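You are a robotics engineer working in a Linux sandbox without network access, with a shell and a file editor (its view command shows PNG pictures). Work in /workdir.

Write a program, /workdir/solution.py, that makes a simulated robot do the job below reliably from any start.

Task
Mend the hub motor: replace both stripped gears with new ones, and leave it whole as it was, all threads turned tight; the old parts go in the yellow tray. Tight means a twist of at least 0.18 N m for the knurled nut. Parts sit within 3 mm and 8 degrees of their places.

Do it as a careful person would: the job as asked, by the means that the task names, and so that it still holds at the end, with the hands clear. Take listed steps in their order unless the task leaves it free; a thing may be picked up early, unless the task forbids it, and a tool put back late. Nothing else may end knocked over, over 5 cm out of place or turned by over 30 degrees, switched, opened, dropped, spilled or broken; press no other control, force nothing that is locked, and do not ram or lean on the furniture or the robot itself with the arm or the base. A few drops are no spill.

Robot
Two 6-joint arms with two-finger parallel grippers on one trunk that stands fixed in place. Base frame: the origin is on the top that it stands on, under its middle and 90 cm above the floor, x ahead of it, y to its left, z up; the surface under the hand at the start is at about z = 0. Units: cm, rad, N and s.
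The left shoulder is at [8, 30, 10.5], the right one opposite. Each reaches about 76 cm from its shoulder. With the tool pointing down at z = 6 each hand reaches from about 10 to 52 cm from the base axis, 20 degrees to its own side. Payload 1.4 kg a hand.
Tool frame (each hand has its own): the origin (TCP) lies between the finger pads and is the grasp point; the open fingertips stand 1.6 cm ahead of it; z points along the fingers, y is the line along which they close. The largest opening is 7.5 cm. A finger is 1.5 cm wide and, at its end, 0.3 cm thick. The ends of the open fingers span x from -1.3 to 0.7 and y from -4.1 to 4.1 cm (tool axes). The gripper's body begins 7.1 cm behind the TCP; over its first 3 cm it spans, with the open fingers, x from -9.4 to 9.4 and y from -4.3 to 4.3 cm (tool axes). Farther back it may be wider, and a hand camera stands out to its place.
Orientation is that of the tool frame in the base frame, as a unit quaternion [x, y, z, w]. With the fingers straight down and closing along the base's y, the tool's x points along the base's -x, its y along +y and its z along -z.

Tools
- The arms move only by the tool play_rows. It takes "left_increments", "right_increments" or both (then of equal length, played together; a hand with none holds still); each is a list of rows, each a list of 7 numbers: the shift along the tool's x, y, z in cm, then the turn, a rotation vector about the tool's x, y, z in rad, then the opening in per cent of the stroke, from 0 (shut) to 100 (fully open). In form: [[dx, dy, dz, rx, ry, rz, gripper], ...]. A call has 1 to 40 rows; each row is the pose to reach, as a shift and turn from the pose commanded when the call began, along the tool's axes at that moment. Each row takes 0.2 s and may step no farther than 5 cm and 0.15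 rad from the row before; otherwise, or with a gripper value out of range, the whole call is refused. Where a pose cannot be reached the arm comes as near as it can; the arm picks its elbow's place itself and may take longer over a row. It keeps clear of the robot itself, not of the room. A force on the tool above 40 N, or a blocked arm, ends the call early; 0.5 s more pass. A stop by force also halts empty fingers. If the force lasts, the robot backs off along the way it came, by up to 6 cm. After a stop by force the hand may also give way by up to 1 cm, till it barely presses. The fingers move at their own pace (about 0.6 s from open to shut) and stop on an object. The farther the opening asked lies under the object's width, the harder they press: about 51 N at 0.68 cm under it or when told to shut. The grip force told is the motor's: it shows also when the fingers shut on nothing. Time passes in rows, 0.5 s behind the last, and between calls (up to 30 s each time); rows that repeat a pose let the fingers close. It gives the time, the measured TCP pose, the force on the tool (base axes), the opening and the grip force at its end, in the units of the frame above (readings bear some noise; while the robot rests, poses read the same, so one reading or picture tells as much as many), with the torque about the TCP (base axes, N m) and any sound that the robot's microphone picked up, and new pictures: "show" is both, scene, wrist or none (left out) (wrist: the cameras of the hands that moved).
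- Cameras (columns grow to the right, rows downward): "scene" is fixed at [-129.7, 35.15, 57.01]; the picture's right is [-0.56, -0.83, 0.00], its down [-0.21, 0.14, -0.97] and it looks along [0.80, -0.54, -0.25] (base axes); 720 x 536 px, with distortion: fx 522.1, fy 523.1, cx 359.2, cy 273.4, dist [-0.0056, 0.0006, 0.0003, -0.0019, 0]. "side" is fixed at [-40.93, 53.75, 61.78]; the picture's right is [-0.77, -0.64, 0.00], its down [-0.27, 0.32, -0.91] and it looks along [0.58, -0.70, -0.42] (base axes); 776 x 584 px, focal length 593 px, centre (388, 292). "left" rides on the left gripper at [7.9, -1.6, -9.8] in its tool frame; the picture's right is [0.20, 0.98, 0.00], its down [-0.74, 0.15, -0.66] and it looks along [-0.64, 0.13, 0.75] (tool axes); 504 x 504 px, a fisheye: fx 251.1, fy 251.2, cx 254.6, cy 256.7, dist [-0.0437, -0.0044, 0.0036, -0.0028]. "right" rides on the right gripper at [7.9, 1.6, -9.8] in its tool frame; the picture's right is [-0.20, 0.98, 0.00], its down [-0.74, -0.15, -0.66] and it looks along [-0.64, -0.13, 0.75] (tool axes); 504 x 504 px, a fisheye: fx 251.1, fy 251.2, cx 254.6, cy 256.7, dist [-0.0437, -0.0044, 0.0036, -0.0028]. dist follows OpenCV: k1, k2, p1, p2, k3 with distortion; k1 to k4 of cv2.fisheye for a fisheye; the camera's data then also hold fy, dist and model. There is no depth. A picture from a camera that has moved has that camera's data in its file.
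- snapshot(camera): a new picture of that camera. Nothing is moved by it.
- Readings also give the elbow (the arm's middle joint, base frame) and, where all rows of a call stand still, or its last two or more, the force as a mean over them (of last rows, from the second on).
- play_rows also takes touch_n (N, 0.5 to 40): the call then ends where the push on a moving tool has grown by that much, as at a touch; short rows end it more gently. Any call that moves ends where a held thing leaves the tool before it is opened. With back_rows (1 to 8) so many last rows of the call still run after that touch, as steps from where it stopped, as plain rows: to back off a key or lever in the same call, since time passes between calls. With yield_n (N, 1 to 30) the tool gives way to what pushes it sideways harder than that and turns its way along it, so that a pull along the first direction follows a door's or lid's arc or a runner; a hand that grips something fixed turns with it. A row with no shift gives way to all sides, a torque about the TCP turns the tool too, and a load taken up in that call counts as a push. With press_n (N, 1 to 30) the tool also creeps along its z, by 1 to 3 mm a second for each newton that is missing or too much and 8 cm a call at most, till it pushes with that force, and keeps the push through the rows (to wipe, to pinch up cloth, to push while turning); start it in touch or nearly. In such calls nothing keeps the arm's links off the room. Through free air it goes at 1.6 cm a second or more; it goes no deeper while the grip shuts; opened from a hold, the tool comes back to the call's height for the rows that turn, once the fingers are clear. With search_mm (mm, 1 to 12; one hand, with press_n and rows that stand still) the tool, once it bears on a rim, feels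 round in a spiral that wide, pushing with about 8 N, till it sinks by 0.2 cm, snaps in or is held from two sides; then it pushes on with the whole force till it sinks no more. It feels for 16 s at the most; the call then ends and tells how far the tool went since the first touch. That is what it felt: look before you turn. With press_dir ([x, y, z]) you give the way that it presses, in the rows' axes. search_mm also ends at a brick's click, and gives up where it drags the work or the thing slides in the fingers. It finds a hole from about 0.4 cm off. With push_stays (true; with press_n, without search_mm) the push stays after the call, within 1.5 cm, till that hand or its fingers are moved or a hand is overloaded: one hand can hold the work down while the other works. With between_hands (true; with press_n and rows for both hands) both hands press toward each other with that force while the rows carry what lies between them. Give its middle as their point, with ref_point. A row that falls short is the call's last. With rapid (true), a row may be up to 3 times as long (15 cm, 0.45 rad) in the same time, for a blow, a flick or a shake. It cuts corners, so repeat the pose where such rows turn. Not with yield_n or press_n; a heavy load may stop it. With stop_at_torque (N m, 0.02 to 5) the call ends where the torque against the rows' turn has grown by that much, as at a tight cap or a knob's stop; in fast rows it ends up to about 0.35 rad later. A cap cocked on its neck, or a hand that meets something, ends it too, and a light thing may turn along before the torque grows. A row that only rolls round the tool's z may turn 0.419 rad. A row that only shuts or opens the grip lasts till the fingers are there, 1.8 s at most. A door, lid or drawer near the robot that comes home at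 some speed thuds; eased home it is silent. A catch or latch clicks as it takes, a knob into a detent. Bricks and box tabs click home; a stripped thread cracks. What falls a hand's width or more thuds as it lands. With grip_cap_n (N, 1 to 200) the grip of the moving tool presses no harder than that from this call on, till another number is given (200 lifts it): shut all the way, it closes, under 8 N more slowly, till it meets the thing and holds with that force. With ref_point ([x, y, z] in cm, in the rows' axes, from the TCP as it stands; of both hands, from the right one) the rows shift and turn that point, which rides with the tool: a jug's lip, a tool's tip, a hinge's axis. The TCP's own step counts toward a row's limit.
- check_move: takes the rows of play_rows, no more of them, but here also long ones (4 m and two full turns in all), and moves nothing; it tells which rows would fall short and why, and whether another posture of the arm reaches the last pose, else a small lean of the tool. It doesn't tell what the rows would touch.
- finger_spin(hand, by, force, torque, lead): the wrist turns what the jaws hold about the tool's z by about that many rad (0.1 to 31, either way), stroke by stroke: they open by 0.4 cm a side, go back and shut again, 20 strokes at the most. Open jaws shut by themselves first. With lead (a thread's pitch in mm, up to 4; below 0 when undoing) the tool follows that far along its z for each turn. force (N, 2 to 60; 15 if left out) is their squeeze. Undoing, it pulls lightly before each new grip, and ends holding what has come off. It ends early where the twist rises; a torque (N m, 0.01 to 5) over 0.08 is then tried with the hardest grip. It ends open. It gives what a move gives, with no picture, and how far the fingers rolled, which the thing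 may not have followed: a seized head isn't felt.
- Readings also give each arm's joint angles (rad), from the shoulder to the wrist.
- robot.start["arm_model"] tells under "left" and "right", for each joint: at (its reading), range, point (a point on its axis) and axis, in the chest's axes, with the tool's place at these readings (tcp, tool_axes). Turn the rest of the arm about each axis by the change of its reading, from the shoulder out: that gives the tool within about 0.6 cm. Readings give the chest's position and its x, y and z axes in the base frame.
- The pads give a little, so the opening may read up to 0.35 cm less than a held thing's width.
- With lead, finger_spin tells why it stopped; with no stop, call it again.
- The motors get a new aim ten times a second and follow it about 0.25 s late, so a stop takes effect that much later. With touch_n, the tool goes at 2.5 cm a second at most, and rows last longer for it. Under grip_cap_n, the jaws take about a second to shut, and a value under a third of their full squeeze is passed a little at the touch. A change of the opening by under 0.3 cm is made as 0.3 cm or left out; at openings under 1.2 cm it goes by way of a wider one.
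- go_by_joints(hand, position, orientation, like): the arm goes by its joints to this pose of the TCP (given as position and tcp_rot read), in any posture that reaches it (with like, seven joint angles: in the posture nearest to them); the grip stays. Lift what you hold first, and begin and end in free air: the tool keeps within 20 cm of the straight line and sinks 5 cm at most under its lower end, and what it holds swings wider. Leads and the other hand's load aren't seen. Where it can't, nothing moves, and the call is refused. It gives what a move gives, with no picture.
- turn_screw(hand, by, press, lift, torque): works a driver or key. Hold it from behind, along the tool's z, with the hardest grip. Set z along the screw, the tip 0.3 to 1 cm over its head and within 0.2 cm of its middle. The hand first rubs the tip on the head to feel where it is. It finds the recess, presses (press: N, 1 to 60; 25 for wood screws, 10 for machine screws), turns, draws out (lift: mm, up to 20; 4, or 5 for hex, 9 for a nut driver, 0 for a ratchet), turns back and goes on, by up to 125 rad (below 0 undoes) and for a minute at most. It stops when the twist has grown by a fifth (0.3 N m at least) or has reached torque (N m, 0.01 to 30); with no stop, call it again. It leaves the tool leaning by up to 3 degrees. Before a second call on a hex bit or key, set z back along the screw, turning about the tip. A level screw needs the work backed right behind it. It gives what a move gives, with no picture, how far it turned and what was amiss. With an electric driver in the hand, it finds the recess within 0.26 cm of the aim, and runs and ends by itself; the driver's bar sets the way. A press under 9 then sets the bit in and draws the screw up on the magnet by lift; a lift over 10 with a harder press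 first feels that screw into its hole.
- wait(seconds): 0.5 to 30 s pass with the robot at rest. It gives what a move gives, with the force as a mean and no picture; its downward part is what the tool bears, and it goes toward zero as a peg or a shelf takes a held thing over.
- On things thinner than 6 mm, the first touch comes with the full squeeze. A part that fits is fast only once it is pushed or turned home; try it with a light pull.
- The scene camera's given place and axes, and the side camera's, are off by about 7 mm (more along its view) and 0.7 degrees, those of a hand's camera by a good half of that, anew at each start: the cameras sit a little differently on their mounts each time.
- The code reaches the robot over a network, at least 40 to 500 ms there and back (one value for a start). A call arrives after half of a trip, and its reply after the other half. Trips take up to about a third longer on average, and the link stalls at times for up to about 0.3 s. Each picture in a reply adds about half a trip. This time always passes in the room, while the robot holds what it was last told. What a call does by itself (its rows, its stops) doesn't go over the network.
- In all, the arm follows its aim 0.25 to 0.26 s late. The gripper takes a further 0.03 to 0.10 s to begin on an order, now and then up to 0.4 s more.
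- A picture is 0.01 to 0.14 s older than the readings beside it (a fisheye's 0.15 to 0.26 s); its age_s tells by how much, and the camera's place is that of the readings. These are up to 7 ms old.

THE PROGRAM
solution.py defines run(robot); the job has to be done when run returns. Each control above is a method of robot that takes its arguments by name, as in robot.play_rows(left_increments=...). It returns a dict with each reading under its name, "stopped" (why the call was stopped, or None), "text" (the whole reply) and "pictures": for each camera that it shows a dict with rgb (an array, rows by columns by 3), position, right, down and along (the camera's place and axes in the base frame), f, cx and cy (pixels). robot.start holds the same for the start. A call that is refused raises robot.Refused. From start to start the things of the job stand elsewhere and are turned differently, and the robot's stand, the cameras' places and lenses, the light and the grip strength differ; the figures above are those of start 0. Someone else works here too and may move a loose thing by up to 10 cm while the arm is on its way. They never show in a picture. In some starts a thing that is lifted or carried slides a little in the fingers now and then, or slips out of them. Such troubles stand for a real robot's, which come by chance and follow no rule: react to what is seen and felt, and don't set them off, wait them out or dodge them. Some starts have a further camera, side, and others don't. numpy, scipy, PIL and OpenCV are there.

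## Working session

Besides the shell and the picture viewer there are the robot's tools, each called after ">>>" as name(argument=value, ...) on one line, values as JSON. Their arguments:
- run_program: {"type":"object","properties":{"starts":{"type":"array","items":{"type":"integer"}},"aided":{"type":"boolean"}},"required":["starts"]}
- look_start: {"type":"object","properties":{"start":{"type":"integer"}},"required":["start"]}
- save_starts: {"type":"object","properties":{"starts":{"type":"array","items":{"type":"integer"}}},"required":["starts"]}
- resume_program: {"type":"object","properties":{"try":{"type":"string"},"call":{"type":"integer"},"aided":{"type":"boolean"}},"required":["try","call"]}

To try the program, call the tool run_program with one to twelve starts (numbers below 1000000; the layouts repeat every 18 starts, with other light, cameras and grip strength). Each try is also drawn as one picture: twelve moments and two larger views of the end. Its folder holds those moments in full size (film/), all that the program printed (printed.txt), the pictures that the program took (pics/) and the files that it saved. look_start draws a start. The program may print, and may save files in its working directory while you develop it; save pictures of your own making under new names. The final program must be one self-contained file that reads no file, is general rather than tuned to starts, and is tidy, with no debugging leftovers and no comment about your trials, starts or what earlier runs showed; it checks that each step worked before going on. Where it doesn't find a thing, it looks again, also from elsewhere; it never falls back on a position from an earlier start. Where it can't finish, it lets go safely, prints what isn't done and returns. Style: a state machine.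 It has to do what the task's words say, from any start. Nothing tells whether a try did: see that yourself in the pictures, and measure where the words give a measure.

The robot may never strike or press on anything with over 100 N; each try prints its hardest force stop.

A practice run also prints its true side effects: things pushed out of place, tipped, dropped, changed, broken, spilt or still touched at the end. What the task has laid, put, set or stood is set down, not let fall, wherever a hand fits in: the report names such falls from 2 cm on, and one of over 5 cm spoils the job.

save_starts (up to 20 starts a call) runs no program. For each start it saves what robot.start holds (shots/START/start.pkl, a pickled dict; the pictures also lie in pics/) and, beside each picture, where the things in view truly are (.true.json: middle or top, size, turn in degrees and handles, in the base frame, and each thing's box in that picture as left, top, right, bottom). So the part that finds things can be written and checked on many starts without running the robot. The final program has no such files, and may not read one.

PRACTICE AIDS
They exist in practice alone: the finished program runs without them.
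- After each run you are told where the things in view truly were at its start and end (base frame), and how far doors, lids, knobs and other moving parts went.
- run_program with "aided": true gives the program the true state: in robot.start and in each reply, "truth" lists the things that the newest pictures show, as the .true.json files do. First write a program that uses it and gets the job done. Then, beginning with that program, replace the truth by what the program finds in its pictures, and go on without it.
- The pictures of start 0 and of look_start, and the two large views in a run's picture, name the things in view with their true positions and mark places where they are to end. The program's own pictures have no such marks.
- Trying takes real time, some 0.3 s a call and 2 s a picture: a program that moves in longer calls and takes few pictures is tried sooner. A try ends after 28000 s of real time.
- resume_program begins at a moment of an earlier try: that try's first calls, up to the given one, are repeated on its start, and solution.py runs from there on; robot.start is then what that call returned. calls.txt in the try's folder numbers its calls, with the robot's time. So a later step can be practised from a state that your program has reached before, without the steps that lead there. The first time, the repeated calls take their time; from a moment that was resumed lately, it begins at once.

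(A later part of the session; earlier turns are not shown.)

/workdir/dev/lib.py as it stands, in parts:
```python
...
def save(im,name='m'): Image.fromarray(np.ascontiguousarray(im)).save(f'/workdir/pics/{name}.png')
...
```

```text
truly, parts that move: crimp press sliding table slides from 0 (shut) to 120 (open) mm: 120 at the start, 120 to 120 on the way, 120 at the end; wheel hub bearing slides from 0 (shut) to 7 (open) mm: 0 at the start, 0 to 0 on the way, 0 at the end; crimp press ram slides from 0 (shut) to 36 (open) mm: -0 at the start, -0 to -0 on the way, -0 at the end; pack charger mode dial turns from 0 (shut) to 120 (open) degrees: 0 at the start, 0 to 0 on the way, 0 at the end; bearing press sliding table slides from 0 (shut) to 120 (open) mm: 120 at the start, 120 to 120 on the way, 120 at the end; service bench left top drawer slides from 0 (shut) to 368 (open) mm: 0 at the start, 0 to 0 on the way, 0 at the end; load tester load button slides from 0 (shut) to 3 (open) mm: -0 at the start, -0 to -0 on the way, -0 at the end; pack charger start button slides from 0 (shut) to 3 (open) mm: -0 at the start, -0 to -0 on the way, -0 at the end
The motor is mended.

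start 18551: the program ran to its end; ended at 966 s after 534 calls; force stops 0; side effects: none; picture: runs/034_start18551/film.png
truly, at the start (base frame, cm): planet gear middle [25.9, 22.0, 2.2], turned 172.0 degrees; planet gear middle [20.8, 12.4, 2.2], turned -65.0 degrees; motor cover middle [31.8, 6.3, 8.6], turned -90.0 degrees; seal spacer middle [31.8, 6.3, 10.9], turned -90.0 degrees; knurled nut middle [31.8, 6.3, 11.9], turned -90.0 degrees; yellow tray top [36.2, -21.1, 1.6], turned -90.0 degrees; scrap tray middle [36.2, -21.1, 2.7], turned -90.0 degrees; crimp press sliding table middle [54.0, -36.0, 3.8], slid to 12.0 (shut 0.0, open 12.0); wheel hub bearing middle [32.0, -47.0, 4.1], slid to 0.0 (shut 0.0, open 0.7); wheel hub middle [32.0, -47.0, 1.9], turned 0.0 degrees; motor shell middle [31.8, 6.3, 7.3], turned -90.0 degrees; crimp press ram middle [66.5, -36.0, 16.7], slid to -0.0 (shut 0.0, open 3.6); pack charger mode dial middle [58.8, 25.3, 7.4], turned to 0.0 degrees (shut 0.0, open 120.0); wheel hub bearing middle [26.0, -56.0, 4.1], slid to 0.0 (shut 0.0, open 0.7); wheel hub middle [26.0, -56.0, 1.9], turned 0.0 degrees; motor repair board middle [31.4, -1.9, 1.4], turned -90.0 degrees
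truly, at the end (base frame, cm): planet gear middle [34.4, 7.8, 6.4], turned -142.0 degrees; planet gear middle [29.2, 7.9, 6.4], turned -65.0 degrees; motor cover middle [31.7, 6.3, 8.6], turned -93.0 degrees; seal spacer middle [31.7, 6.3, 10.9], turned -91.0 degrees; knurled nut middle [31.8, 6.3, 11.9], turned -69.0 degrees; stripped gear middle [36.9, -19.3, 2.6], turned 26.0 degrees; stripped gear middle [35.3, -24.7, 2.6], turned -87.0 degrees; yellow tray top [36.2, -21.1, 1.6], turned -90.0 degrees; wheel hub bearing middle [32.0, -47.0, 4.1], slid to 0.0 (shut 0.0, open 0.7); wheel hub middle [32.0, -47.0, 1.9], turned 0.0 degrees; scrap tray middle [36.2, -21.1, 2.7], turned -90.0 degrees; wheel hub bearing middle [26.0, -56.0, 4.1], slid to 0.0 (shut 0.0, open 0.7); crimp press sliding table middle [54.0, -36.0, 3.8], slid to 12.0 (shut 0.0, open 12.0); motor shell middle [31.8, 6.3, 7.3], turned -91.0 degrees; wheel hub middle [26.0, -56.0, 1.9], turned 0.0 degrees; pack charger mode dial middle [58.8, 25.3, 7.4], turned to 0.0 degrees (shut 0.0, open 120.0)
truly, parts that move: crimp press sliding table slides from 0 (shut) to 120 (open) mm: 120 at the start, 120 to 120 on the way, 120 at the end; wheel hub bearing slides from 0 (shut) to 7 (open) mm: 0 at the start, 0 to 0 on the way, 0 at the end; crimp press ram slides from 0 (shut) to 36 (open) mm: -0 at the start, -0 to -0 on the way, -0 at the end; pack charger mode dial turns from 0 (shut) to 120 (open) degrees: 0 at the start, 0 to 0 on the way, 0 at the end; bearing press sliding table slides from 0 (shut) to 120 (open) mm: 120 at the start, 120 to 120 on the way, 120 at the end; service bench left top drawer slides from 0 (shut) to 368 (open) mm: 0 at the start, 0 to 0 on the way, 0 at the end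; load tester load button slides from 0 (shut) to 3 (open) mm: -0 at the start, -0 to -0 on the way, -0 at the end; pack charger start button slides from 0 (shut) to 3 (open) mm: -0 at the start, -0 to -0 on the way, -0 at the end
Setback: the spacer is not where it was
Setback: the spacer is not where it was
Setback: the fingers met something over the cover
The motor is mended.

start 90210: the program ran to its end; ended at 1000 s after 476 calls; force stops 0; side effects: none; picture: runs/034_start90210/film.png
truly, at the start (base frame, cm): planet gear middle [28.2, 21.2, 2.2], turned 176.0 degrees; planet gear middle [38.0, 15.8, 2.2], turned -102.0 degrees; motor cover middle [31.8, 6.3, 8.6], turned -90.0 degrees; seal spacer middle [31.8, 6.3, 10.9], turned -90.0 degrees; knurled nut middle [31.8, 6.3, 11.9], turned -90.0 degrees; yellow tray top [36.2, -21.1, 1.6], turned -90.0 degrees; scrap tray middle [36.2, -21.1, 2.7], turned -90.0 degrees; crimp press sliding table middle [54.0, -36.0, 3.8], slid to 12.0 (shut 0.0, open 12.0); wheel hub bearing middle [32.0, -47.0, 4.1], slid to 0.0 (shut 0.0, open 0.7); programmer start button middle [56.0, -18.2, 4.8], slid to -0.0 (shut 0.0, open 0.3); wheel hub middle [32.0, -47.0, 1.9], turned 0.0 degrees; motor shell middle [31.8, 6.3, 7.3], turned -90.0 degrees; programmer speed limit dial middle [59.5, -12.2, 6.6], turned to 0.0 degrees (shut 0.0, open 120.0); crimp press ram middle [66.5, -36.0, 16.7], slid to -0.0 (shut 0.0, open 3.6); pack charger mode dial middle [58.8, 25.3, 7.4], turned to 0.0 degrees (shut 0.0, open 120.0); pack charger start button middle [57.7, 18.3, 6.2], slid to -0.0 (shut 0.0, open 0.3)
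truly, at the end (base frame, cm): planet gear middle [34.4, 7.8, 6.4], turned -143.0 degrees; planet gear middle [29.2, 7.9, 6.4], turned -116.0 degrees; motor cover middle [31.7, 6.4, 8.6], turned -90.0 degrees; seal spacer middle [31.8, 6.4, 10.9], turned -93.0 degrees; knurled nut middle [31.8, 6.3, 11.9], turned -106.0 degrees; stripped gear middle [37.2, -19.5, 2.6], turned 25.0 degrees; stripped gear middle [37.5, -24.2, 2.6], turned -64.0 degrees; yellow tray top [36.2, -21.1, 1.6], turned -90.0 degrees; wheel hub bearing middle [32.0, -47.0, 4.1], slid to 0.0 (shut 0.0, open 0.7); wheel hub middle [32.0, -47.0, 1.9], turned 0.0 degrees; scrap tray middle [36.2, -21.1, 2.7], turned -90.0 degrees; wheel hub bearing middle [26.0, -56.0, 4.1], slid to 0.0 (shut 0.0, open 0.7); crimp press sliding table middle [54.0, -36.0, 3.8], slid to 12.0 (shut 0.0, open 12.0); wheel hub middle [26.0, -56.0, 1.9], turned 0.0 degrees; motor shell middle [31.8, 6.3, 7.3], turned -91.0 degrees; pack charger mode dial middle [58.8, 25.3, 7.4], turned to 0.0 degrees (shut 0.0, open 120.0)
truly, parts that move: crimp press sliding table slides from 0 (shut) to 120 (open) mm: 120 at the start, 120 to 120 on the way, 120 at the end; wheel hub bearing slides from 0 (shut) to 7 (open) mm: 0 at the start, 0 to 0 on the way, 0 at the end; programmer start button slides from 0 (shut) to 3 (open) mm: -0 at the start, -0 to -0 on the way, -0 at the end; programmer speed limit dial turns from 0 (shut) to 120 (open) degrees: 0 at the start, 0 to 0 on the way, 0 at the end; crimp press ram slides from 0 (shut) to 36 (open) mm: -0 at the start, -0 to -0 on the way, -0 at the end; pack charger mode dial turns from 0 (shut) to 120 (open) degrees: 0 at the start, 0 to 0 on the way, 0 at the end; pack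 charger start button slides from 0 (shut) to 3 (open) mm: -0 at the start, -0 to -0 on the way, -0 at the end; load tester load button slides from 0 (shut) to 3 (open) mm: -0 at the start, -0 to -0 on the way, -0 at the end
The motor is mended.

start 345678: the program ran to its end; ended at 880 s after 476 calls; force stops 0; side effects: none; picture: runs/034_start345678/film.png
truly, at the start (base frame, cm): planet gear middle [26.5, 15.7, 2.2], turned -17.0 degrees; planet gear middle [33.8, 16.4, 2.2], turned -93.0 degrees; motor cover middle [31.8, 6.3, 8.6], turned -90.0 degrees; seal spacer middle [31.8, 6.3, 10.9], turned -90.0 degrees; knurled nut middle [31.8, 6.3, 11.9], turned -90.0 degrees; yellow tray top [36.2, -21.1, 1.6], turned -90.0 degrees; scrap tray middle [36.2, -21.1, 2.7], turned -90.0 degrees; crimp press sliding table middle [54.0, -36.0, 3.8], slid to 12.0 (shut 0.0, open 12.0); wheel hub bearing middle [32.0, -47.0, 4.1], slid to 0.0 (shut 0.0, open 0.7); programmer start button middle [56.0, -18.2, 4.8], slid to -0.0 (shut 0.0, open 0.3); wheel hub middle [32.0, -47.0, 1.9], turned 0.0 degrees; motor shell middle [31.8, 6.3, 7.3], turned -90.0 degrees; programmer speed limit dial middle [59.5, -12.2, 6.6], turned to 0.0 degrees (shut 0.0, open 120.0); crimp press ram middle [66.5, -36.0, 16.7], slid to -0.0 (shut 0.0, open 3.6); pack charger mode dial middle [58.8, 25.3, 7.4], turned to 0.0 degrees (shut 0.0, open 120.0); pack charger start button middle [57.7, 18.3, 6.2], slid to -0.0 (shut 0.0, open 0.3)
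truly, at the end (base frame, cm): planet gear middle [34.4, 7.8, 6.4], turned -14.0 degrees; planet gear middle [29.2, 7.9, 6.4], turned -116.0 degrees; motor cover middle [31.8, 6.3, 8.6], turned -94.0 degrees; seal spacer middle [31.8, 6.3, 10.9], turned -91.0 degrees; knurled nut middle [31.8, 6.3, 11.9], turned -70.0 degrees; stripped gear middle [37.3, -19.2, 2.6], turned 31.0 degrees; stripped gear middle [37.4, -23.6, 2.6], turned -72.0 degrees; yellow tray top [36.2, -21.1, 1.6], turned -90.0 degrees; wheel hub bearing middle [32.0, -47.0, 4.1], slid to 0.0 (shut 0.0, open 0.7); wheel hub middle [32.0, -47.0, 1.9], turned 0.0 degrees; scrap tray middle [36.2, -21.1, 2.7], turned -90.0 degrees; wheel hub bearing middle [26.0, -56.0, 4.1], slid to 0.0 (shut 0.0, open 0.7); crimp press sliding table middle [54.0, -36.0, 3.8], slid to 12.0 (shut 0.0, open 12.0); motor shell middle [31.8, 6.3, 7.3], turned -91.0 degrees; wheel hub middle [26.0, -56.0, 1.9], turned 0.0 degrees; pack charger mode dial middle [58.8, 25.3, 7.4], turned to 0.0 degrees (shut 0.0, open 120.0)
truly, parts that move: crimp press sliding table slides from 0 (shut) to 120 (open) mm: 120 at the start, 120 to 120 on the way, 120 at the end; wheel hub bearing slides from 0 (shut) to 7 (open) mm: 0 at the start, 0 to 0 on the way, 0 at the end; programmer start button slides from 0 (shut) to 3 (open) mm: -0 at the start, -0 to -0 on the way, -0 at the end; programmer speed limit dial turns from 0 (shut) to 120 (open) degrees: 0 at the start, 0 to 0 on the way, 0 at the end; crimp press ram slides from 0 (shut) to 36 (open) mm: -0 at the start, -0 to -0 on the way, -0 at the end; pack charger mode dial turns from 0 (shut) to 120 (open) degrees: 0 at the start, 0 to 0 on the way, 0 at the end; pack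 charger start button slides from 0 (shut) to 3 (open) mm: -0 at the start, -0 to -0 on the way, -0 at the end; load tester load button slides from 0 (shut) to 3 (open) mm: -0 at the start, -0 to -0 on the way, -0 at the end
Setback: the retainer is not where it was
The motor is mended.

start 612345: the program ran to its end; ended at 875 s after 468 calls; force stops 0; side effects: none; picture: runs/034_start612345/film.png
truly, at the start (base frame, cm): planet gear middle [21.1, 20.7, 2.2], turned -162.0 degrees; planet gear middle [29.2, 16.6, 2.2], turned 6.0 degrees; motor cover middle [31.8, 6.3, 8.6], turned -90.0 degrees; seal spacer middle [31.8, 6.3, 10.9], turned -90.0 degrees; knurled nut middle [31.8, 6.3, 11.9], turned -90.0 degrees; yellow tray top [36.2, -21.1, 1.6], turned -90.0 degrees; scrap tray middle [36.2, -21.1, 2.7], turned -90.0 degrees; crimp press sliding table middle [54.0, -36.0, 3.8], slid to 12.0 (shut 0.0, open 12.0); wheel hub bearing middle [32.0, -47.0, 4.1], slid to 0.0 (shut 0.0, open 0.7); wheel hub middle [32.0, -47.0, 1.9], turned 0.0 degrees; motor shell middle [31.8, 6.3, 7.3], turned -90.0 degrees; crimp press ram middle [66.5, -36.0, 16.7], slid to -0.0 (shut 0.0, open 3.6); pack charger mode dial middle [58.8, 25.3, 7.4], turned to 0.0 degrees (shut 0.0, open 120.0); pack charger start button middle [57.7, 18.3, 6.2], slid to -0.0 (shut 0.0, open 0.3); wheel hub bearing middle [26.0, -56.0, 4.1], slid to 0.0 (shut 0.0, open 0.7); motor leaflet middle [48.2, 3.0, 14.9], turned -90.0 degrees
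truly, at the end (base frame, cm): planet gear middle [29.2, 7.8, 6.4], turned -168.0 degrees; planet gear middle [34.4, 7.7, 6.4], turned 38.0 degrees; motor cover middle [31.7, 6.4, 8.6], turned -90.0 degrees; seal spacer middle [31.8, 6.3, 10.9], turned -92.0 degrees; knurled nut middle [31.8, 6.3, 11.9], turned -112.0 degrees; stripped gear middle [36.9, -19.4, 2.6], turned 20.0 degrees; stripped gear middle [37.6, -24.9, 2.6], turned -84.0 degrees; yellow tray top [36.2, -21.1, 1.6], turned -90.0 degrees; wheel hub bearing middle [32.0, -47.0, 4.1], slid to 0.0 (shut 0.0, open 0.7); wheel hub middle [32.0, -47.0, 1.9], turned 0.0 degrees; scrap tray middle [36.2, -21.1, 2.7], turned -90.0 degrees; wheel hub bearing middle [26.0, -56.0, 4.1], slid to 0.0 (shut 0.0, open 0.7); crimp press sliding table middle [54.0, -36.0, 3.8], slid to 12.0 (shut 0.0, open 12.0); motor shell middle [31.8, 6.3, 7.3], turned -91.0 degrees; wheel hub middle [26.0, -56.0, 1.9], turned 0.0 degrees; pack charger mode dial middle [58.8, 25.3, 7.4], turned to 0.0 degrees (shut 0.0, open 120.0)
truly, parts that move: crimp press sliding table slides from 0 (shut) to 120 (open) mm: 120 at the start, 120 to 120 on the way, 120 at the end; wheel hub bearing slides from 0 (shut) to 7 (open) mm: 0 at the start, 0 to 0 on the way, 0 at the end; crimp press ram slides from 0 (shut) to 36 (open) mm: -0 at the start, -0 to -0 on the way, -0 at the end; pack charger mode dial turns from 0 (shut) to 120 (open) degrees: 0 at the start, 0 to 0 on the way, 0 at the end; pack charger start button slides from 0 (shut) to 3 (open) mm: -0 at the start, -0 to -0 on the way, -0 at the end; load tester load button slides from 0 (shut) to 3 (open) mm: -0 at the start, -0 to -0 on the way, -0 at the end; service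 bench left top drawer slides from 0 (shut) to 368 (open) mm: 0 at the start, 0 to 0 on the way, 0 at the end; bearing press sliding table slides from 0 (shut) to 120 (open) mm: 120 at the start, 120 to 120 on the way, 120 at the end
The motor is mended.

start 987654: the program ran to its end; ended at 929 s after 482 calls; force stops 0; side effects: none; picture: runs/034_start987654/film.png
truly, at the start (base frame, cm): planet gear middle [28.2, 21.2, 2.2], turned 176.0 degrees; planet gear middle [38.0, 15.8, 2.2], turned -102.0 degrees; motor cover middle [31.8, 6.3, 8.6], turned -90.0 degrees; seal spacer middle [31.8, 6.3, 10.9], turned -90.0 degrees; knurled nut middle [31.8, 6.3, 11.9], turned -90.0 degrees; yellow tray top [36.2, -21.1, 1.6], turned -90.0 degrees; scrap tray middle [36.2, -21.1, 2.7], turned -90.0 degrees; crimp press sliding table middle [54.0, -36.0, 3.8], slid to 12.0 (shut 0.0, open 12.0); wheel hub bearing middle [32.0, -47.0, 4.1], slid to 0.0 (shut 0.0, open 0.7); programmer start button middle [56.0, -18.2, 4.8], slid to -0.0 (shut 0.0, open 0.3); wheel hub middle [32.0, -47.0, 1.9], turned 0.0 degrees; motor shell middle [31.8, 6.3, 7.3], turned -90.0 degrees; programmer speed limit dial middle [59.5, -12.2, 6.6], turned to 0.0 degrees (shut 0.0, open 120.0); crimp press ram middle [66.5, -36.0, 16.7], slid to -0.0 (shut 0.0, open 3.6); pack charger mode dial middle [58.8, 25.3, 7.4], turned to 0.0 degrees (shut 0.0, open 120.0); pack charger start button middle [57.7, 18.3, 6.2], slid to -0.0 (shut 0.0, open 0.3)
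truly, at the end (base frame, cm): planet gear middle [34.4, 7.8, 6.4], turned -143.0 degrees; planet gear middle [29.2, 7.8, 6.4], turned -116.0 degrees; motor cover middle [31.7, 6.3, 8.6], turned -91.0 degrees; seal spacer middle [31.8, 6.3, 10.9], turned -90.0 degrees; knurled nut middle [31.8, 6.3, 11.9], turned -98.0 degrees; stripped gear middle [36.9, -19.1, 2.6], turned 29.0 degrees; stripped gear middle [37.1, -23.6, 2.6], turned -68.0 degrees; yellow tray top [36.2, -21.1, 1.6], turned -90.0 degrees; wheel hub bearing middle [32.0, -47.0, 4.1], slid to 0.0 (shut 0.0, open 0.7); wheel hub middle [32.0, -47.0, 1.9], turned 0.0 degrees; scrap tray middle [36.2, -21.1, 2.7], turned -90.0 degrees; wheel hub bearing middle [26.0, -56.0, 4.1], slid to 0.0 (shut 0.0, open 0.7); crimp press sliding table middle [54.0, -36.0, 3.8], slid to 12.0 (shut 0.0, open 12.0); wheel hub middle [26.0, -56.0, 1.9], turned 0.0 degrees; motor shell middle [31.8, 6.3, 7.3], turned -91.0 degrees; pack charger mode dial middle [58.8, 25.3, 7.4], turned to 0.0 degrees (shut 0.0, open 120.0)
truly, parts that move: crimp press sliding table slides from 0 (shut) to 120 (open) mm: 120 at the start, 120 to 120 on the way, 120 at the end; wheel hub bearing slides from 0 (shut) to 7 (open) mm: 0 at the start, 0 to 0 on the way, 0 at the end; programmer start button slides from 0 (shut) to 3 (open) mm: -0 at the start, -0 to -0 on the way, -0 at the end; programmer speed limit dial turns from 0 (shut) to 120 (open) degrees: 0 at the start, 0 to 0 on the way, 0 at the end; crimp press ram slides from 0 (shut) to 36 (open) mm: -0 at the start, -0 to -0 on the way, -0 at the end; pack charger mode dial turns from 0 (shut) to 120 (open) degrees: 0 at the start, 0 to 0 on the way, 0 at the end; pack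 charger start button slides from 0 (shut) to 3 (open) mm: -0 at the start, -0 to -0 on the way, -0 at the end; load tester load button slides from 0 (shut) to 3 (open) mm: -0 at the start, -0 to -0 on the way, -0 at the end
Setback: the arm stopped short (stopped in row 7 (left hand): the held thing left the tool; the commanded pose is now the measured one)
The motor is mended.
```

```bash
cd /workdir; md5sum solution.py dev/final_032.py; wc -l solution.py; ls runs | tail -15; echo; for s in 987654 18551; do echo "== $s"; ls runs/034_start$s; cat runs/034_start$s/printed.txt | head -80; done
```

```text
e1a93e09415a00e3a565f8f37b4ea9a9  solution.py
e1a93e09415a00e3a565f8f37b4ea9a9  dev/final_032.py
1937 solution.py
032_start210
032_start211
033_start204
034_start18551
034_start212
034_start213
034_start214
034_start215
034_start216
034_start217
034_start345678
034_start612345
034_start7304
034_start90210
034_start987654

== 987654
calls.txt
film
film.png
pics
printed.txt
solution.py
Setback: the arm stopped short (stopped in row 7 (left hand): the held thing left the tool; the commanded pose is now the measured one)
The motor is mended.
== 18551
calls.txt
film
film.png
pics
printed.txt
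solution.py
Setback: the spacer is not where it was
Setback: the spacer is not where it was
Setback: the fingers met something over the cover
The motor is mended.
```

```bash
cd /workdir; grep -n -i "held thing left" runs/034_start987654/calls.txt | head; wc -l runs/034_start987654/calls.txt; head -5 runs/034_start987654/calls.txt; ls runs/034_start987654/pics | head -150 | tr '\n' ' '
```

```text
482 runs/034_start987654/calls.txt
1 1.8 s play_rows
2 2.7 s go_by_joints
3 5.5 s play_rows
4 5.6 s snapshot
5 8.4 s play_rows
000_left.json 000_left.png 000_right.json 000_right.png 000_scene.json 000_scene.png 000_side.json 000_side.png 005_left.json 005_left.png 007_left.json 007_left.png 010_left.json 010_left.png 012_left.json 012_left.png 015_left.json 015_left.png 017_left.json 017_left.png 019_left.json 019_left.png 022_left.json 022_left.png 024_left.json 024_left.png 027_left.json 027_left.png 029_left.json 029_left.png 032_left.json 032_left.png 034_left.json 034_left.png 037_left.json 037_left.png 040_left.json 040_left.png 048_left.json 048_left.png 056_left.json 056_left.png 064_left.json 064_left.png 071_left.json 071_left.png 079_left.json 079_left.png 087_left.json 087_left.png 094_left.json 094_left.png 104_left.json 104_left.png 113_left.json 113_left.png 123_left.json 123_left.png 129_left.json 129_left.png 131_left.json 131_left.png 140_left.json 140_left.png 143_left.json 143_left.png 145_left.json 145_left.png 151_left.json 151_left.png 154_left.json 154_left.png 163_left.json 163_left.png 166_left.json 166_left.png 168_left.json 168_left.png 174_left.json 174_left.png 177_left.json 177_left.png 185_left.json 185_left.png 188_left.json 188_left.png 190_left.json 190_left.png 196_left.json 196_left.png 199_left.json 199_left.png 208_left.json 208_left.png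 211_left.json 211_left.png 213_left.json 213_left.png 215_left.json 215_left.png 217_left.json 217_left.png 224_left.json 224_left.png 228_left.json 228_left.png 237_left.json 237_left.png 241_left.json 241_left.png 243_left.json 243_left.png 249_left.json 249_left.png 252_left.json 252_left.png 261_left.json 261_left.png 264_left.json 264_left.png 266_left.json 266_left.png 272_left.json 272_left.png 274_left.json 274_left.png 276_left.json 276_left.png 284_left.json 284_left.png 288_left.json 288_left.png 290_left.json 290_left.png 292_left.json 292_left.png 299_left.json 299_left.png 301_left.json 301_left.png 303_left.json 303_left.png 310_left.json 310_left.png 315_left.json 315_left.png 317_left.json 317_left.png 319_left.json 319_left.png 
```

```bash
cd /workdir; grep -n -i "stop" runs/034_start18551/calls.txt | head -60; wc -l runs/034_start18551/calls.txt; grep -n "fingers met something" solution.py
```

```text
534 runs/034_start18551/calls.txt
1454:            raise Setback(f"the fingers met something over the {part.name}")
```

```bash
cd /workdir; sed -n 1425,1480p solution.py; echo ------; awk '{printf "%s:%s:%s  ", $1,$2,$4} NR%8==0{print ""}' runs/034_start987654/calls.txt | sed 's/play_rows/pr/g; s/snapshot/SN/g'
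```

```text
        try:
            self.grasp, twist = best_grasp(self.room, part, self.shell.pose, seat, 70 * DEG if part is self.nut else 0)
        except Setback:
            if seat is None:
                part.lose()
            else:
                self.steps.insert(0, (part, "park"))
            raise
        self.room.travel(way_out(part.pose, self.shell.pose)[-1] @ self.grasp, part.opening)
        self.confirm(part, self.hand.look())
        if self.shell.shape is RIM and self.in_motor(part.pose):
            part.seat = Pose(part.seat.p, turn_z(part.pose.yaw))
        part.pose = part.pose @ Pose(np.zeros(3), turn_z(-twist))
        self.grasp = Pose(np.zeros(3), turn_z(twist)) @ self.grasp
        return self.take

    def take(self):
        """Grips the part and lifts it clear."""
        hand, part = self.hand, self.part
        part.bad_grasps.append(bearing(-self.grasp.R[:, 0]))

        def over(height):
            return part.pose @ self.grasp.raised(height)

        hand.move(*(pose @ self.grasp for pose in way_out(part.pose, self.shell.pose)[-2::-1]), over(2.2), pace=1)
        self.confirm(part, hand.look(), 0.15)
        hand.creep(over(1.6), over(1.0), pace=0.3)
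        hand.creep(over(0), pace=0.4)
        if (hand.pose.p - over(0).p) @ part.pose.R[:, 2] > 0.4:
            raise Setback(f"the fingers met something over the {part.name}")
        self.close_on(part)
        slack = at_height(hand.slack, 0)
        hand.move(*((pose @ self.grasp).moved(slack) for pose in way_out(part.pose, self.shell.pose)), pace=0.5)
        part.bad_grasps.clear()
        self.check_hold(hand.look(), 0.1)
        return self.choose

    def unscrew(self):
        """Undoes the nut, stroke by stroke, and lifts it off once a light pull draws it up."""
        hand, nut = self.hand, self.nut
        turning = self.nut_turning()
        self.room.travel(turning(-MOST_ROLL, 1.5), nut.opening)
        self.sight_motor(hand.look())
        hand.move(turning(-MOST_ROLL, 0.3))
        heights = []
        for stroke in range(24):
            hand.creep(turning(-MOST_ROLL), pace=0.3)
            heights.append(self.nut_height(hand.look()))
            if stroke >= 5 and heights[-1] - heights[-6] < 0.15:
                break
            self.close_on(nut, 200 if heights[-1] < nut.seat.p[2] + 0.2 else None)
            hand.spin(turning(0, 0.1), turning(MOST_ROLL, 0.2))
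            if heights[-1] > THREAD_TOP - 0.3:
                before = hand.pose.p[2]
                hand.move(turning(MOST_ROLL, 0.85), pace=0.3, rest=2)
                if hand.pose.p[2] - before > 0.3:
------
1:1.8:pr  2:2.7:go_by_joints  3:5.5:pr  4:5.6:SN  5:8.4:pr  6:8.5:SN  7:11.5:pr  8:11.6:SN  
9:14.5:pr  10:14.6:SN  11:17.4:pr  12:17.5:SN  13:19.8:pr  14:19.9:SN  15:22.2:pr  16:22.3:SN  
17:25.3:pr  18:25.4:SN  19:27.5:pr  20:27.6:SN  21:31.1:pr  22:31.3:SN  23:33.6:pr  24:33.7:SN  
25:36.2:pr  26:36.4:SN  27:38.3:pr  28:38.4:SN  29:63.8:pr  30:63.9:SN  31:65.3:pr  32:66.3:pr  
33:66.4:SN  34:68.1:pr  35:71.3:pr  36:72.6:pr  37:75.8:pr  38:76.8:pr  39:77.0:SN  40:78.6:pr  
41:81.9:pr  42:83.1:pr  43:86.4:pr  44:87.4:pr  45:87.5:SN  46:90.5:pr  47:93.7:pr  48:95.0:pr  
49:98.2:pr  50:99.4:pr  51:99.5:SN  52:102.7:pr  53:105.9:pr  54:107.2:pr  55:110.4:pr  56:111.4:pr  
57:111.6:SN  58:114.5:pr  59:117.7:pr  60:119.1:pr  61:122.4:pr  62:123.4:pr  63:123.5:SN  64:126.4:pr  
65:129.6:pr  66:130.8:pr  67:134.2:pr  68:135.4:pr  69:135.6:SN  70:138.4:pr  71:141.7:pr  72:142.9:pr  
73:146.2:pr  74:147.4:pr  75:147.5:SN  76:150.4:pr  77:153.7:pr  78:155.3:pr  79:156.8:pr  80:158.0:pr  
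81:161.3:pr  82:162.3:pr  83:162.4:SN  84:165.5:pr  85:168.8:pr  86:170.4:pr  87:171.8:pr  88:173.1:pr  
89:176.3:pr  90:177.3:pr  91:177.5:SN  92:180.6:pr  93:183.9:pr  94:185.5:pr  95:186.9:pr  96:188.2:pr  
97:191.4:pr  98:192.4:pr  99:192.6:SN  100:195.3:pr  101:198.6:pr  102:200.2:pr  103:201.8:pr  104:201.9:SN  
105:209.4:pr  106:209.5:SN  107:211.3:pr  108:212.8:pr  109:214.0:pr  110:215.2:pr  111:216.2:pr  112:217.4:pr  
113:219.5:pr  114:219.6:SN  115:227.0:pr  116:227.1:SN  117:228.6:pr  118:228.7:SN  119:230.4:pr  120:231.7:pr  
121:233.1:pr  122:235.9:pr  123:238.3:pr  124:238.5:SN  125:245.6:pr  126:245.7:SN  127:247.6:pr  128:249.0:pr  
129:250.2:pr  130:251.5:pr  131:252.7:pr  132:253.9:pr  133:255.1:pr  134:257.2:pr  135:257.3:SN  136:263.6:pr  
137:263.7:SN  138:266.0:pr  139:266.1:SN  140:267.7:pr  141:268.9:pr  142:270.3:pr  143:272.6:pr  144:276.4:pr  
145:276.5:SN  146:285.0:pr  147:285.1:SN  148:287.1:pr  149:288.3:pr  150:289.6:pr  151:290.8:pr  152:291.6:pr  
153:292.8:pr  154:294.9:pr  155:295.0:SN  156:302.2:pr  157:302.3:SN  158:304.5:pr  159:304.6:SN  160:306.1:pr  
161:307.6:pr  162:309.0:pr  163:311.4:pr  164:314.9:pr  165:315.0:SN  166:322.9:pr  167:323.0:SN  168:325.2:pr  
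169:326.6:pr  170:327.9:pr  171:329.1:pr  172:330.3:pr  173:331.5:pr  174:332.8:pr  175:334.8:pr  176:334.9:SN  
177:342.5:pr  178:342.6:SN  179:345.7:pr  180:345.8:SN  181:354.9:pr  182:355.0:SN  183:357.1:pr  184:357.2:SN  
185:359.0:pr  186:360.4:pr  187:361.8:pr  188:364.2:pr  189:367.7:pr  190:367.8:SN  191:378.5:pr  192:382.5:pr  
193:382.6:SN  194:386.5:pr  195:387.7:pr  196:388.9:pr  197:390.2:pr  198:391.4:pr  199:392.2:pr  200:393.4:pr  
201:395.9:pr  202:396.0:SN  203:405.4:pr  204:406.5:pr  205:406.6:SN  206:408.7:pr  207:408.9:SN  208:410.8:pr  
209:412.2:pr  210:413.6:pr  211:416.1:pr  212:419.5:pr  213:419.6:SN  214:428.0:pr  215:428.1:SN  216:431.5:pr  
217:432.7:pr  218:434.0:pr  219:435.2:pr  220:436.4:pr  221:437.2:pr  222:438.5:pr  223:440.9:pr  224:441.0:SN  
225:450.8:pr  226:450.9:SN  227:452.6:pr  228:452.7:SN  229:454.4:pr  230:455.8:pr  231:457.2:pr  232:459.6:pr  
233:462.5:pr  234:462.6:SN  235:467.6:pr  236:467.7:SN  237:470.2:pr  238:470.3:SN  239:472.8:pr  240:474.1:pr  
241:475.5:pr  242:477.3:pr  243:479.3:pr  244:481.4:pr  245:481.5:SN  246:483.1:pr  247:484.1:pr  248:486.5:pr  
249:486.6:SN  250:493.0:pr  251:493.1:SN  252:494.9:pr  253:495.0:SN  254:496.7:pr  255:497.9:pr  256:499.4:pr  
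257:501.8:pr  258:504.6:pr  259:504.7:SN  260:509.8:pr  261:509.9:SN  262:512.4:pr  263:512.5:SN  264:514.6:pr  
265:515.8:pr  266:517.5:pr  267:519.3:pr  268:521.3:pr  269:523.4:pr  270:523.5:SN  271:525.1:pr  272:526.4:pr  
273:528.8:pr  274:528.9:SN  275:537.1:pr  276:537.2:SN  277:539.0:pr  278:539.1:SN  279:540.8:pr  280:542.0:pr  
281:543.4:pr  282:545.9:pr  283:548.3:pr  284:549.1:go_by_joints  285:550.5:pr  286:552.2:pr  287:557.0:pr  288:557.2:SN  
289:559.3:pr  290:559.4:SN  291:561.5:pr  292:561.6:SN  293:571.1:pr  294:571.2:SN  295:573.0:pr  296:573.1:SN  
297:574.8:pr  298:576.2:pr  299:577.6:pr  300:579.9:pr  301:582.7:pr  302:582.8:SN  303:591.0:pr  304:591.1:SN  
305:592.8:pr  306:592.9:SN  307:594.9:pr  308:596.4:pr  309:597.6:pr  310:599.4:pr  311:601.5:pr  312:603.5:pr  
313:605.5:pr  314:607.6:pr  315:609.6:pr  316:609.7:SN  317:611.4:pr  318:612.6:pr  319:615.3:pr  320:615.4:SN  
321:625.7:pr  322:625.8:SN  323:627.5:pr  324:627.6:SN  325:629.3:pr  326:630.5:pr  327:632.0:pr  328:634.2:pr  
329:637.0:pr  330:637.2:SN  331:645.4:pr  332:645.5:SN  333:647.5:pr  334:647.7:SN  335:649.3:pr  336:650.4:pr  
337:651.8:pr  338:654.2:pr  339:656.1:pr  340:657.9:pr  341:659.7:pr  342:661.6:pr  343:661.7:SN  344:663.1:pr  
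345:664.3:pr  346:667.1:pr  347:667.3:SN  348:674.1:pr  349:674.2:SN  350:675.9:pr  351:676.0:SN  352:677.6:pr  
353:679.0:pr  354:680.5:pr  355:683.1:pr  356:685.9:pr  357:686.0:SN  358:693.4:pr  359:693.5:SN  360:694.9:pr  
361:695.0:SN  362:696.8:pr  363:698.4:pr  364:699.5:pr  365:701.3:pr  366:704.5:pr  367:705.8:pr  368:707.8:pr  
369:709.8:pr  370:709.9:SN  371:711.3:pr  372:712.3:pr  373:714.1:pr  374:714.2:SN  375:722.5:pr  376:722.7:SN  
377:724.3:pr  378:724.4:SN  379:726.0:pr  380:727.3:pr  381:728.7:pr  382:731.1:pr  383:734.0:pr  384:734.1:SN  
385:741.0:pr  386:741.1:SN  387:742.5:pr  388:742.6:SN  389:744.2:pr  390:745.6:pr  391:747.1:pr  392:748.9:pr  
393:752.1:pr  394:755.4:pr  395:758.6:pr  396:761.9:pr  397:765.1:pr  398:768.4:pr  399:770.3:pr  400:771.4:pr  
401:771.5:SN  402:777.7:pr  403:778.7:pr  404:779.9:pr  405:783.2:pr  406:784.4:pr  407:784.5:SN  408:787.3:pr  
409:790.5:pr  410:791.8:pr  411:795.0:pr  412:796.3:pr  413:796.4:SN  414:799.2:pr  415:802.5:pr  416:803.3:pr  
417:804.5:pr  418:807.8:pr  419:809.0:pr  420:809.1:SN  421:812.0:pr  422:815.2:pr  423:816.5:pr  424:819.7:pr  
425:821.0:pr  426:821.1:SN  427:823.9:pr  428:827.1:pr  429:828.0:pr  430:829.2:pr  431:832.4:pr  432:833.7:pr  
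433:833.8:SN  434:836.8:pr  435:840.1:pr  436:841.3:pr  437:844.5:pr  438:845.8:pr  439:845.9:SN  440:848.9:pr  
441:852.1:pr  442:853.4:pr  443:856.6:pr  444:857.8:pr  445:858.0:SN  446:860.8:pr  447:864.0:pr  448:865.3:pr  
449:868.7:pr  450:870.0:pr  451:870.1:SN  452:872.9:pr  453:876.4:pr  454:877.3:pr  455:878.5:pr  456:881.8:pr  
457:883.0:pr  458:883.1:SN  459:886.0:pr  460:889.2:pr  461:890.4:pr  462:893.7:pr  463:894.9:pr  464:895.0:SN  
465:897.9:pr  466:901.1:pr  467:902.0:pr  468:903.2:pr  469:906.4:pr  470:907.7:pr  471:907.8:SN  472:909.8:pr  
473:911.4:pr  474:913.1:pr  475:915.3:pr  476:916.5:pr  477:918.0:pr  478:919.2:pr  479:920.4:pr  480:923.9:pr  
481:924.0:SN  482:928.5:pr  
```

View /workdir/runs/034_start987654/film.png

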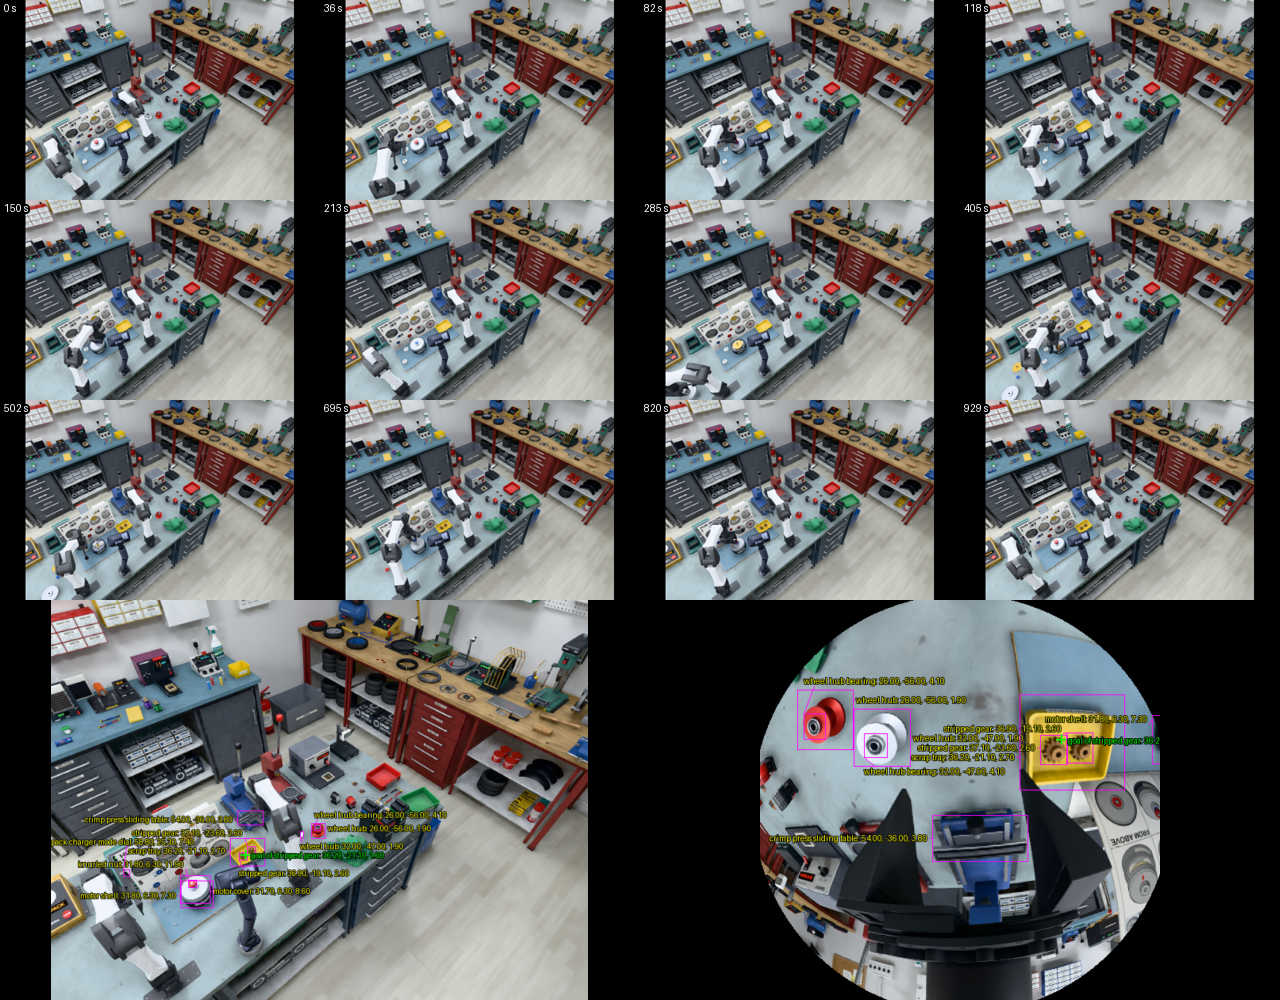

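```bash
cd /workdir; python3 - <<'E'
import re,glob,json
from PIL import Image, ImageDraw
def sheet(run, lo, hi, out):
    fs=sorted(glob.glob(f'runs/{run}/pics/*.png'))
    calls=[l.split() for l in open(f'runs/{run}/calls.txt')]
    snaps=[c for c in calls if c[3]=='snapshot']
    fs=[f for f in fs if not f.split('/')[-1].startswith('000')]
    print(run,len(fs),len(snaps))
    sel=[(f,s) for f,s in zip(fs,snaps) if lo<=float(s[1])<=hi]
    W=336;n=len(sel);cols=4;rows=(n+cols-1)//cols
    im=Image.new('RGB',(W*cols,W*rows))
    for i,(f,s) in enumerate(sel):
        t=Image.open(f).convert('RGB').resize((W,W))
        ImageDraw.Draw(t).text((4,4),f"{f.split('/')[-1]} {s[1]}s",fill=(255,255,0))
        im.paste(t,((i%cols)*W,(i//cols)*W))
    im.save(out)
sheet('034_start987654',535,585,'/tmp/slip.png')
E
awk '{printf "%s:%s:%s  ", $1,$2,$4} NR%8==0{print ""}' runs/034_start18551/calls.txt | sed 's/play_rows/pr/g; s/snapshot/SN/g' | sed -n 10,58p
```

```text
034_start987654 113 113
73:145.1:pr  74:146.3:pr  75:146.4:SN  76:149.2:pr  77:152.4:pr  78:154.0:pr  79:155.4:pr  80:156.6:pr  
81:159.8:pr  82:161.0:pr  83:161.1:SN  84:163.9:pr  85:167.1:pr  86:168.7:pr  87:170.1:pr  88:171.3:pr  
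89:174.5:pr  90:175.7:pr  91:175.8:SN  92:178.7:pr  93:181.9:pr  94:183.5:pr  95:184.9:pr  96:186.1:pr  
97:189.3:pr  98:190.5:pr  99:190.6:SN  100:193.3:pr  101:196.5:pr  102:198.1:pr  103:199.5:pr  104:200.7:pr  
105:203.9:pr  106:205.1:pr  107:205.2:SN  108:207.8:pr  109:211.1:pr  110:212.7:pr  111:214.0:pr  112:215.2:pr  
113:218.4:pr  114:219.6:pr  115:219.7:SN  116:222.4:pr  117:225.6:pr  118:227.2:pr  119:228.8:pr  120:228.9:SN  
121:236.7:pr  122:236.7:SN  123:238.6:pr  124:240.0:pr  125:241.2:pr  126:242.3:pr  127:243.5:pr  128:244.7:pr  
129:245.9:pr  130:247.9:pr  131:248.0:SN  132:253.6:pr  133:253.7:SN  134:255.2:pr  135:255.2:SN  136:256.9:pr  
137:258.3:pr  138:259.6:pr  139:262.1:pr  140:264.4:pr  141:264.4:SN  142:270.2:pr  143:270.3:SN  144:272.1:pr  
145:273.4:pr  146:274.6:pr  147:275.8:pr  148:277.0:pr  149:278.2:pr  150:279.4:pr  151:281.4:pr  152:281.5:SN  
153:282.6:pr  154:284.2:pr  155:288.4:pr  156:288.5:SN  157:292.3:pr  158:292.4:SN  159:294.4:pr  160:294.4:SN  
161:297.9:pr  162:298.0:SN  163:299.2:pr  164:300.8:pr  165:304.8:pr  166:304.9:SN  167:308.7:pr  168:308.8:SN  
169:310.8:pr  170:310.8:SN  171:313.8:pr  172:313.9:SN  173:315.4:pr  174:315.5:SN  175:317.3:pr  176:318.7:pr  
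177:320.1:pr  178:322.7:pr  179:325.4:pr  180:325.5:SN  181:327.4:pr  182:327.5:SN  183:329.3:pr  184:330.9:pr  
185:332.1:pr  186:333.3:pr  187:334.5:pr  188:335.7:pr  189:336.9:pr  190:338.9:pr  191:338.9:SN  192:346.2:pr  
193:346.3:SN  194:348.4:pr  195:348.5:SN  196:350.1:pr  197:351.3:pr  198:352.7:pr  199:353.7:pr  200:355.3:pr  
201:358.5:pr  202:358.6:SN  203:360.7:pr  204:360.8:SN  205:362.2:pr  206:363.6:pr  207:365.0:pr  208:367.2:pr  
209:371.0:pr  210:371.1:SN  211:379.1:pr  212:379.1:SN  213:381.0:pr  214:382.2:pr  215:383.4:pr  216:384.6:pr  
217:385.4:pr  218:386.6:pr  219:388.6:pr  220:388.7:SN  221:395.1:pr  222:395.2:SN  223:397.5:pr  224:397.6:SN  
225:399.1:pr  226:400.5:pr  227:401.9:pr  228:404.1:pr  229:407.7:pr  230:407.7:SN  231:416.1:pr  232:416.2:SN  
233:418.3:pr  234:419.7:pr  235:420.9:pr  236:422.1:pr  237:423.2:pr  238:424.4:pr  239:425.6:pr  240:427.6:pr  
241:427.7:SN  242:434.6:pr  243:434.7:SN  244:437.8:pr  245:437.9:SN  246:446.5:pr  247:446.6:SN  248:448.5:pr  
249:448.6:SN  250:450.3:pr  251:451.7:pr  252:453.1:pr  253:455.7:pr  254:459.1:pr  255:459.2:SN  256:470.6:pr  
257:475.2:pr  258:475.2:SN  259:479.5:pr  260:480.7:pr  261:481.9:pr  262:483.0:pr  263:484.2:pr  264:485.0:pr  
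265:486.2:pr  266:488.6:pr  267:488.7:SN  268:498.1:pr  269:499.3:pr  270:499.4:SN  271:501.6:pr  272:501.6:SN  
273:503.4:pr  274:504.6:pr  275:506.0:pr  276:508.6:pr  277:512.0:pr  278:512.0:SN  279:520.1:pr  280:520.2:SN  
281:523.9:pr  282:524.9:pr  283:526.1:pr  284:527.2:pr  285:529.6:pr  286:529.7:SN  287:539.3:pr  288:539.4:SN  
289:541.0:pr  290:541.1:SN  291:542.7:pr  292:543.9:pr  293:545.3:pr  294:547.7:pr  295:550.5:pr  296:550.6:SN  
297:555.9:pr  298:556.0:SN  299:558.3:pr  300:558.4:SN  301:560.4:pr  302:561.8:pr  303:563.0:pr  304:565.0:pr  
305:567.0:pr  306:569.0:pr  307:569.1:SN  308:570.6:pr  309:571.8:pr  310:574.2:pr  311:574.3:SN  312:580.7:pr  
313:580.8:SN  314:582.4:pr  315:582.5:SN  316:584.1:pr  317:585.3:pr  318:586.7:pr  319:589.3:pr  320:592.1:pr  
321:592.2:SN  322:595.5:pr  323:595.6:SN  324:598.0:pr  325:598.1:SN  326:600.0:pr  327:601.4:pr  328:602.8:pr  
329:604.4:pr  330:606.4:pr  331:608.4:pr  332:608.5:SN  333:610.1:pr  334:611.2:pr  335:613.6:pr  336:613.7:SN  
337:621.4:pr  338:621.5:SN  339:623.2:pr  340:623.3:SN  341:625.1:pr  342:626.3:pr  343:627.7:pr  344:630.0:pr  
345:632.9:pr  346:632.9:SN  347:641.5:pr  348:641.5:SN  349:643.2:pr  350:643.2:SN  351:645.3:pr  352:646.3:pr  
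353:647.7:pr  354:649.7:pr  355:651.7:pr  356:653.7:pr  357:655.7:pr  358:657.7:pr  359:659.7:pr  360:659.8:SN  
361:661.4:pr  362:662.6:pr  363:665.2:pr  364:665.3:SN  365:672.6:pr  366:672.7:SN  367:674.3:pr  368:674.4:SN  
369:675.9:pr  370:677.1:pr  371:678.5:pr  372:680.9:pr  373:683.9:pr  374:684.0:SN  375:691.7:pr  376:691.8:SN  
377:693.7:pr  378:693.8:SN  379:695.8:pr  380:697.2:pr  381:698.8:pr  382:701.0:pr  383:702.8:pr  384:704.6:pr  
385:706.4:pr  386:708.2:pr  387:708.2:SN  388:709.6:pr  389:710.7:pr  390:713.5:pr  391:713.6:SN  392:720.7:pr  
393:720.8:SN  394:722.4:pr  395:722.4:SN  396:724.0:pr  397:725.2:pr  398:726.8:pr  399:729.4:pr  400:732.2:pr  
401:732.2:SN  402:737.9:pr  403:738.0:SN  404:739.3:pr  405:739.4:SN  406:741.1:pr  407:742.5:pr  408:743.5:pr  
409:745.5:pr  410:747.5:pr  411:749.5:pr  412:749.6:SN  413:750.9:pr  414:752.1:pr  415:753.9:pr  416:754.0:SN  
417:760.1:pr  418:760.1:SN  419:761.8:pr  420:761.8:SN  421:763.4:pr  422:764.8:pr  423:766.2:pr  424:768.4:pr  
425:771.2:pr  426:771.3:SN  427:777.8:pr  428:777.9:SN  429:779.2:pr  430:779.3:SN  431:781.0:pr  432:782.6:pr  
433:783.8:pr  434:785.6:pr  435:786.6:pr  436:786.7:SN  437:792.8:pr  438:793.8:pr  439:795.0:pr  440:798.2:pr  
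441:799.2:pr  442:799.3:SN  443:802.2:pr  444:805.5:pr  445:806.3:pr  446:807.4:pr  447:810.7:pr  448:811.6:pr  
449:811.7:SN  450:814.7:pr  451:818.4:pr  452:819.2:pr  453:820.4:pr  454:823.6:pr  455:824.8:pr  456:824.9:SN  
457:827.9:pr  458:831.1:pr  459:832.3:pr  460:835.5:pr  461:836.7:pr  462:836.8:SN  463:839.7:pr  464:843.4:pr  
```

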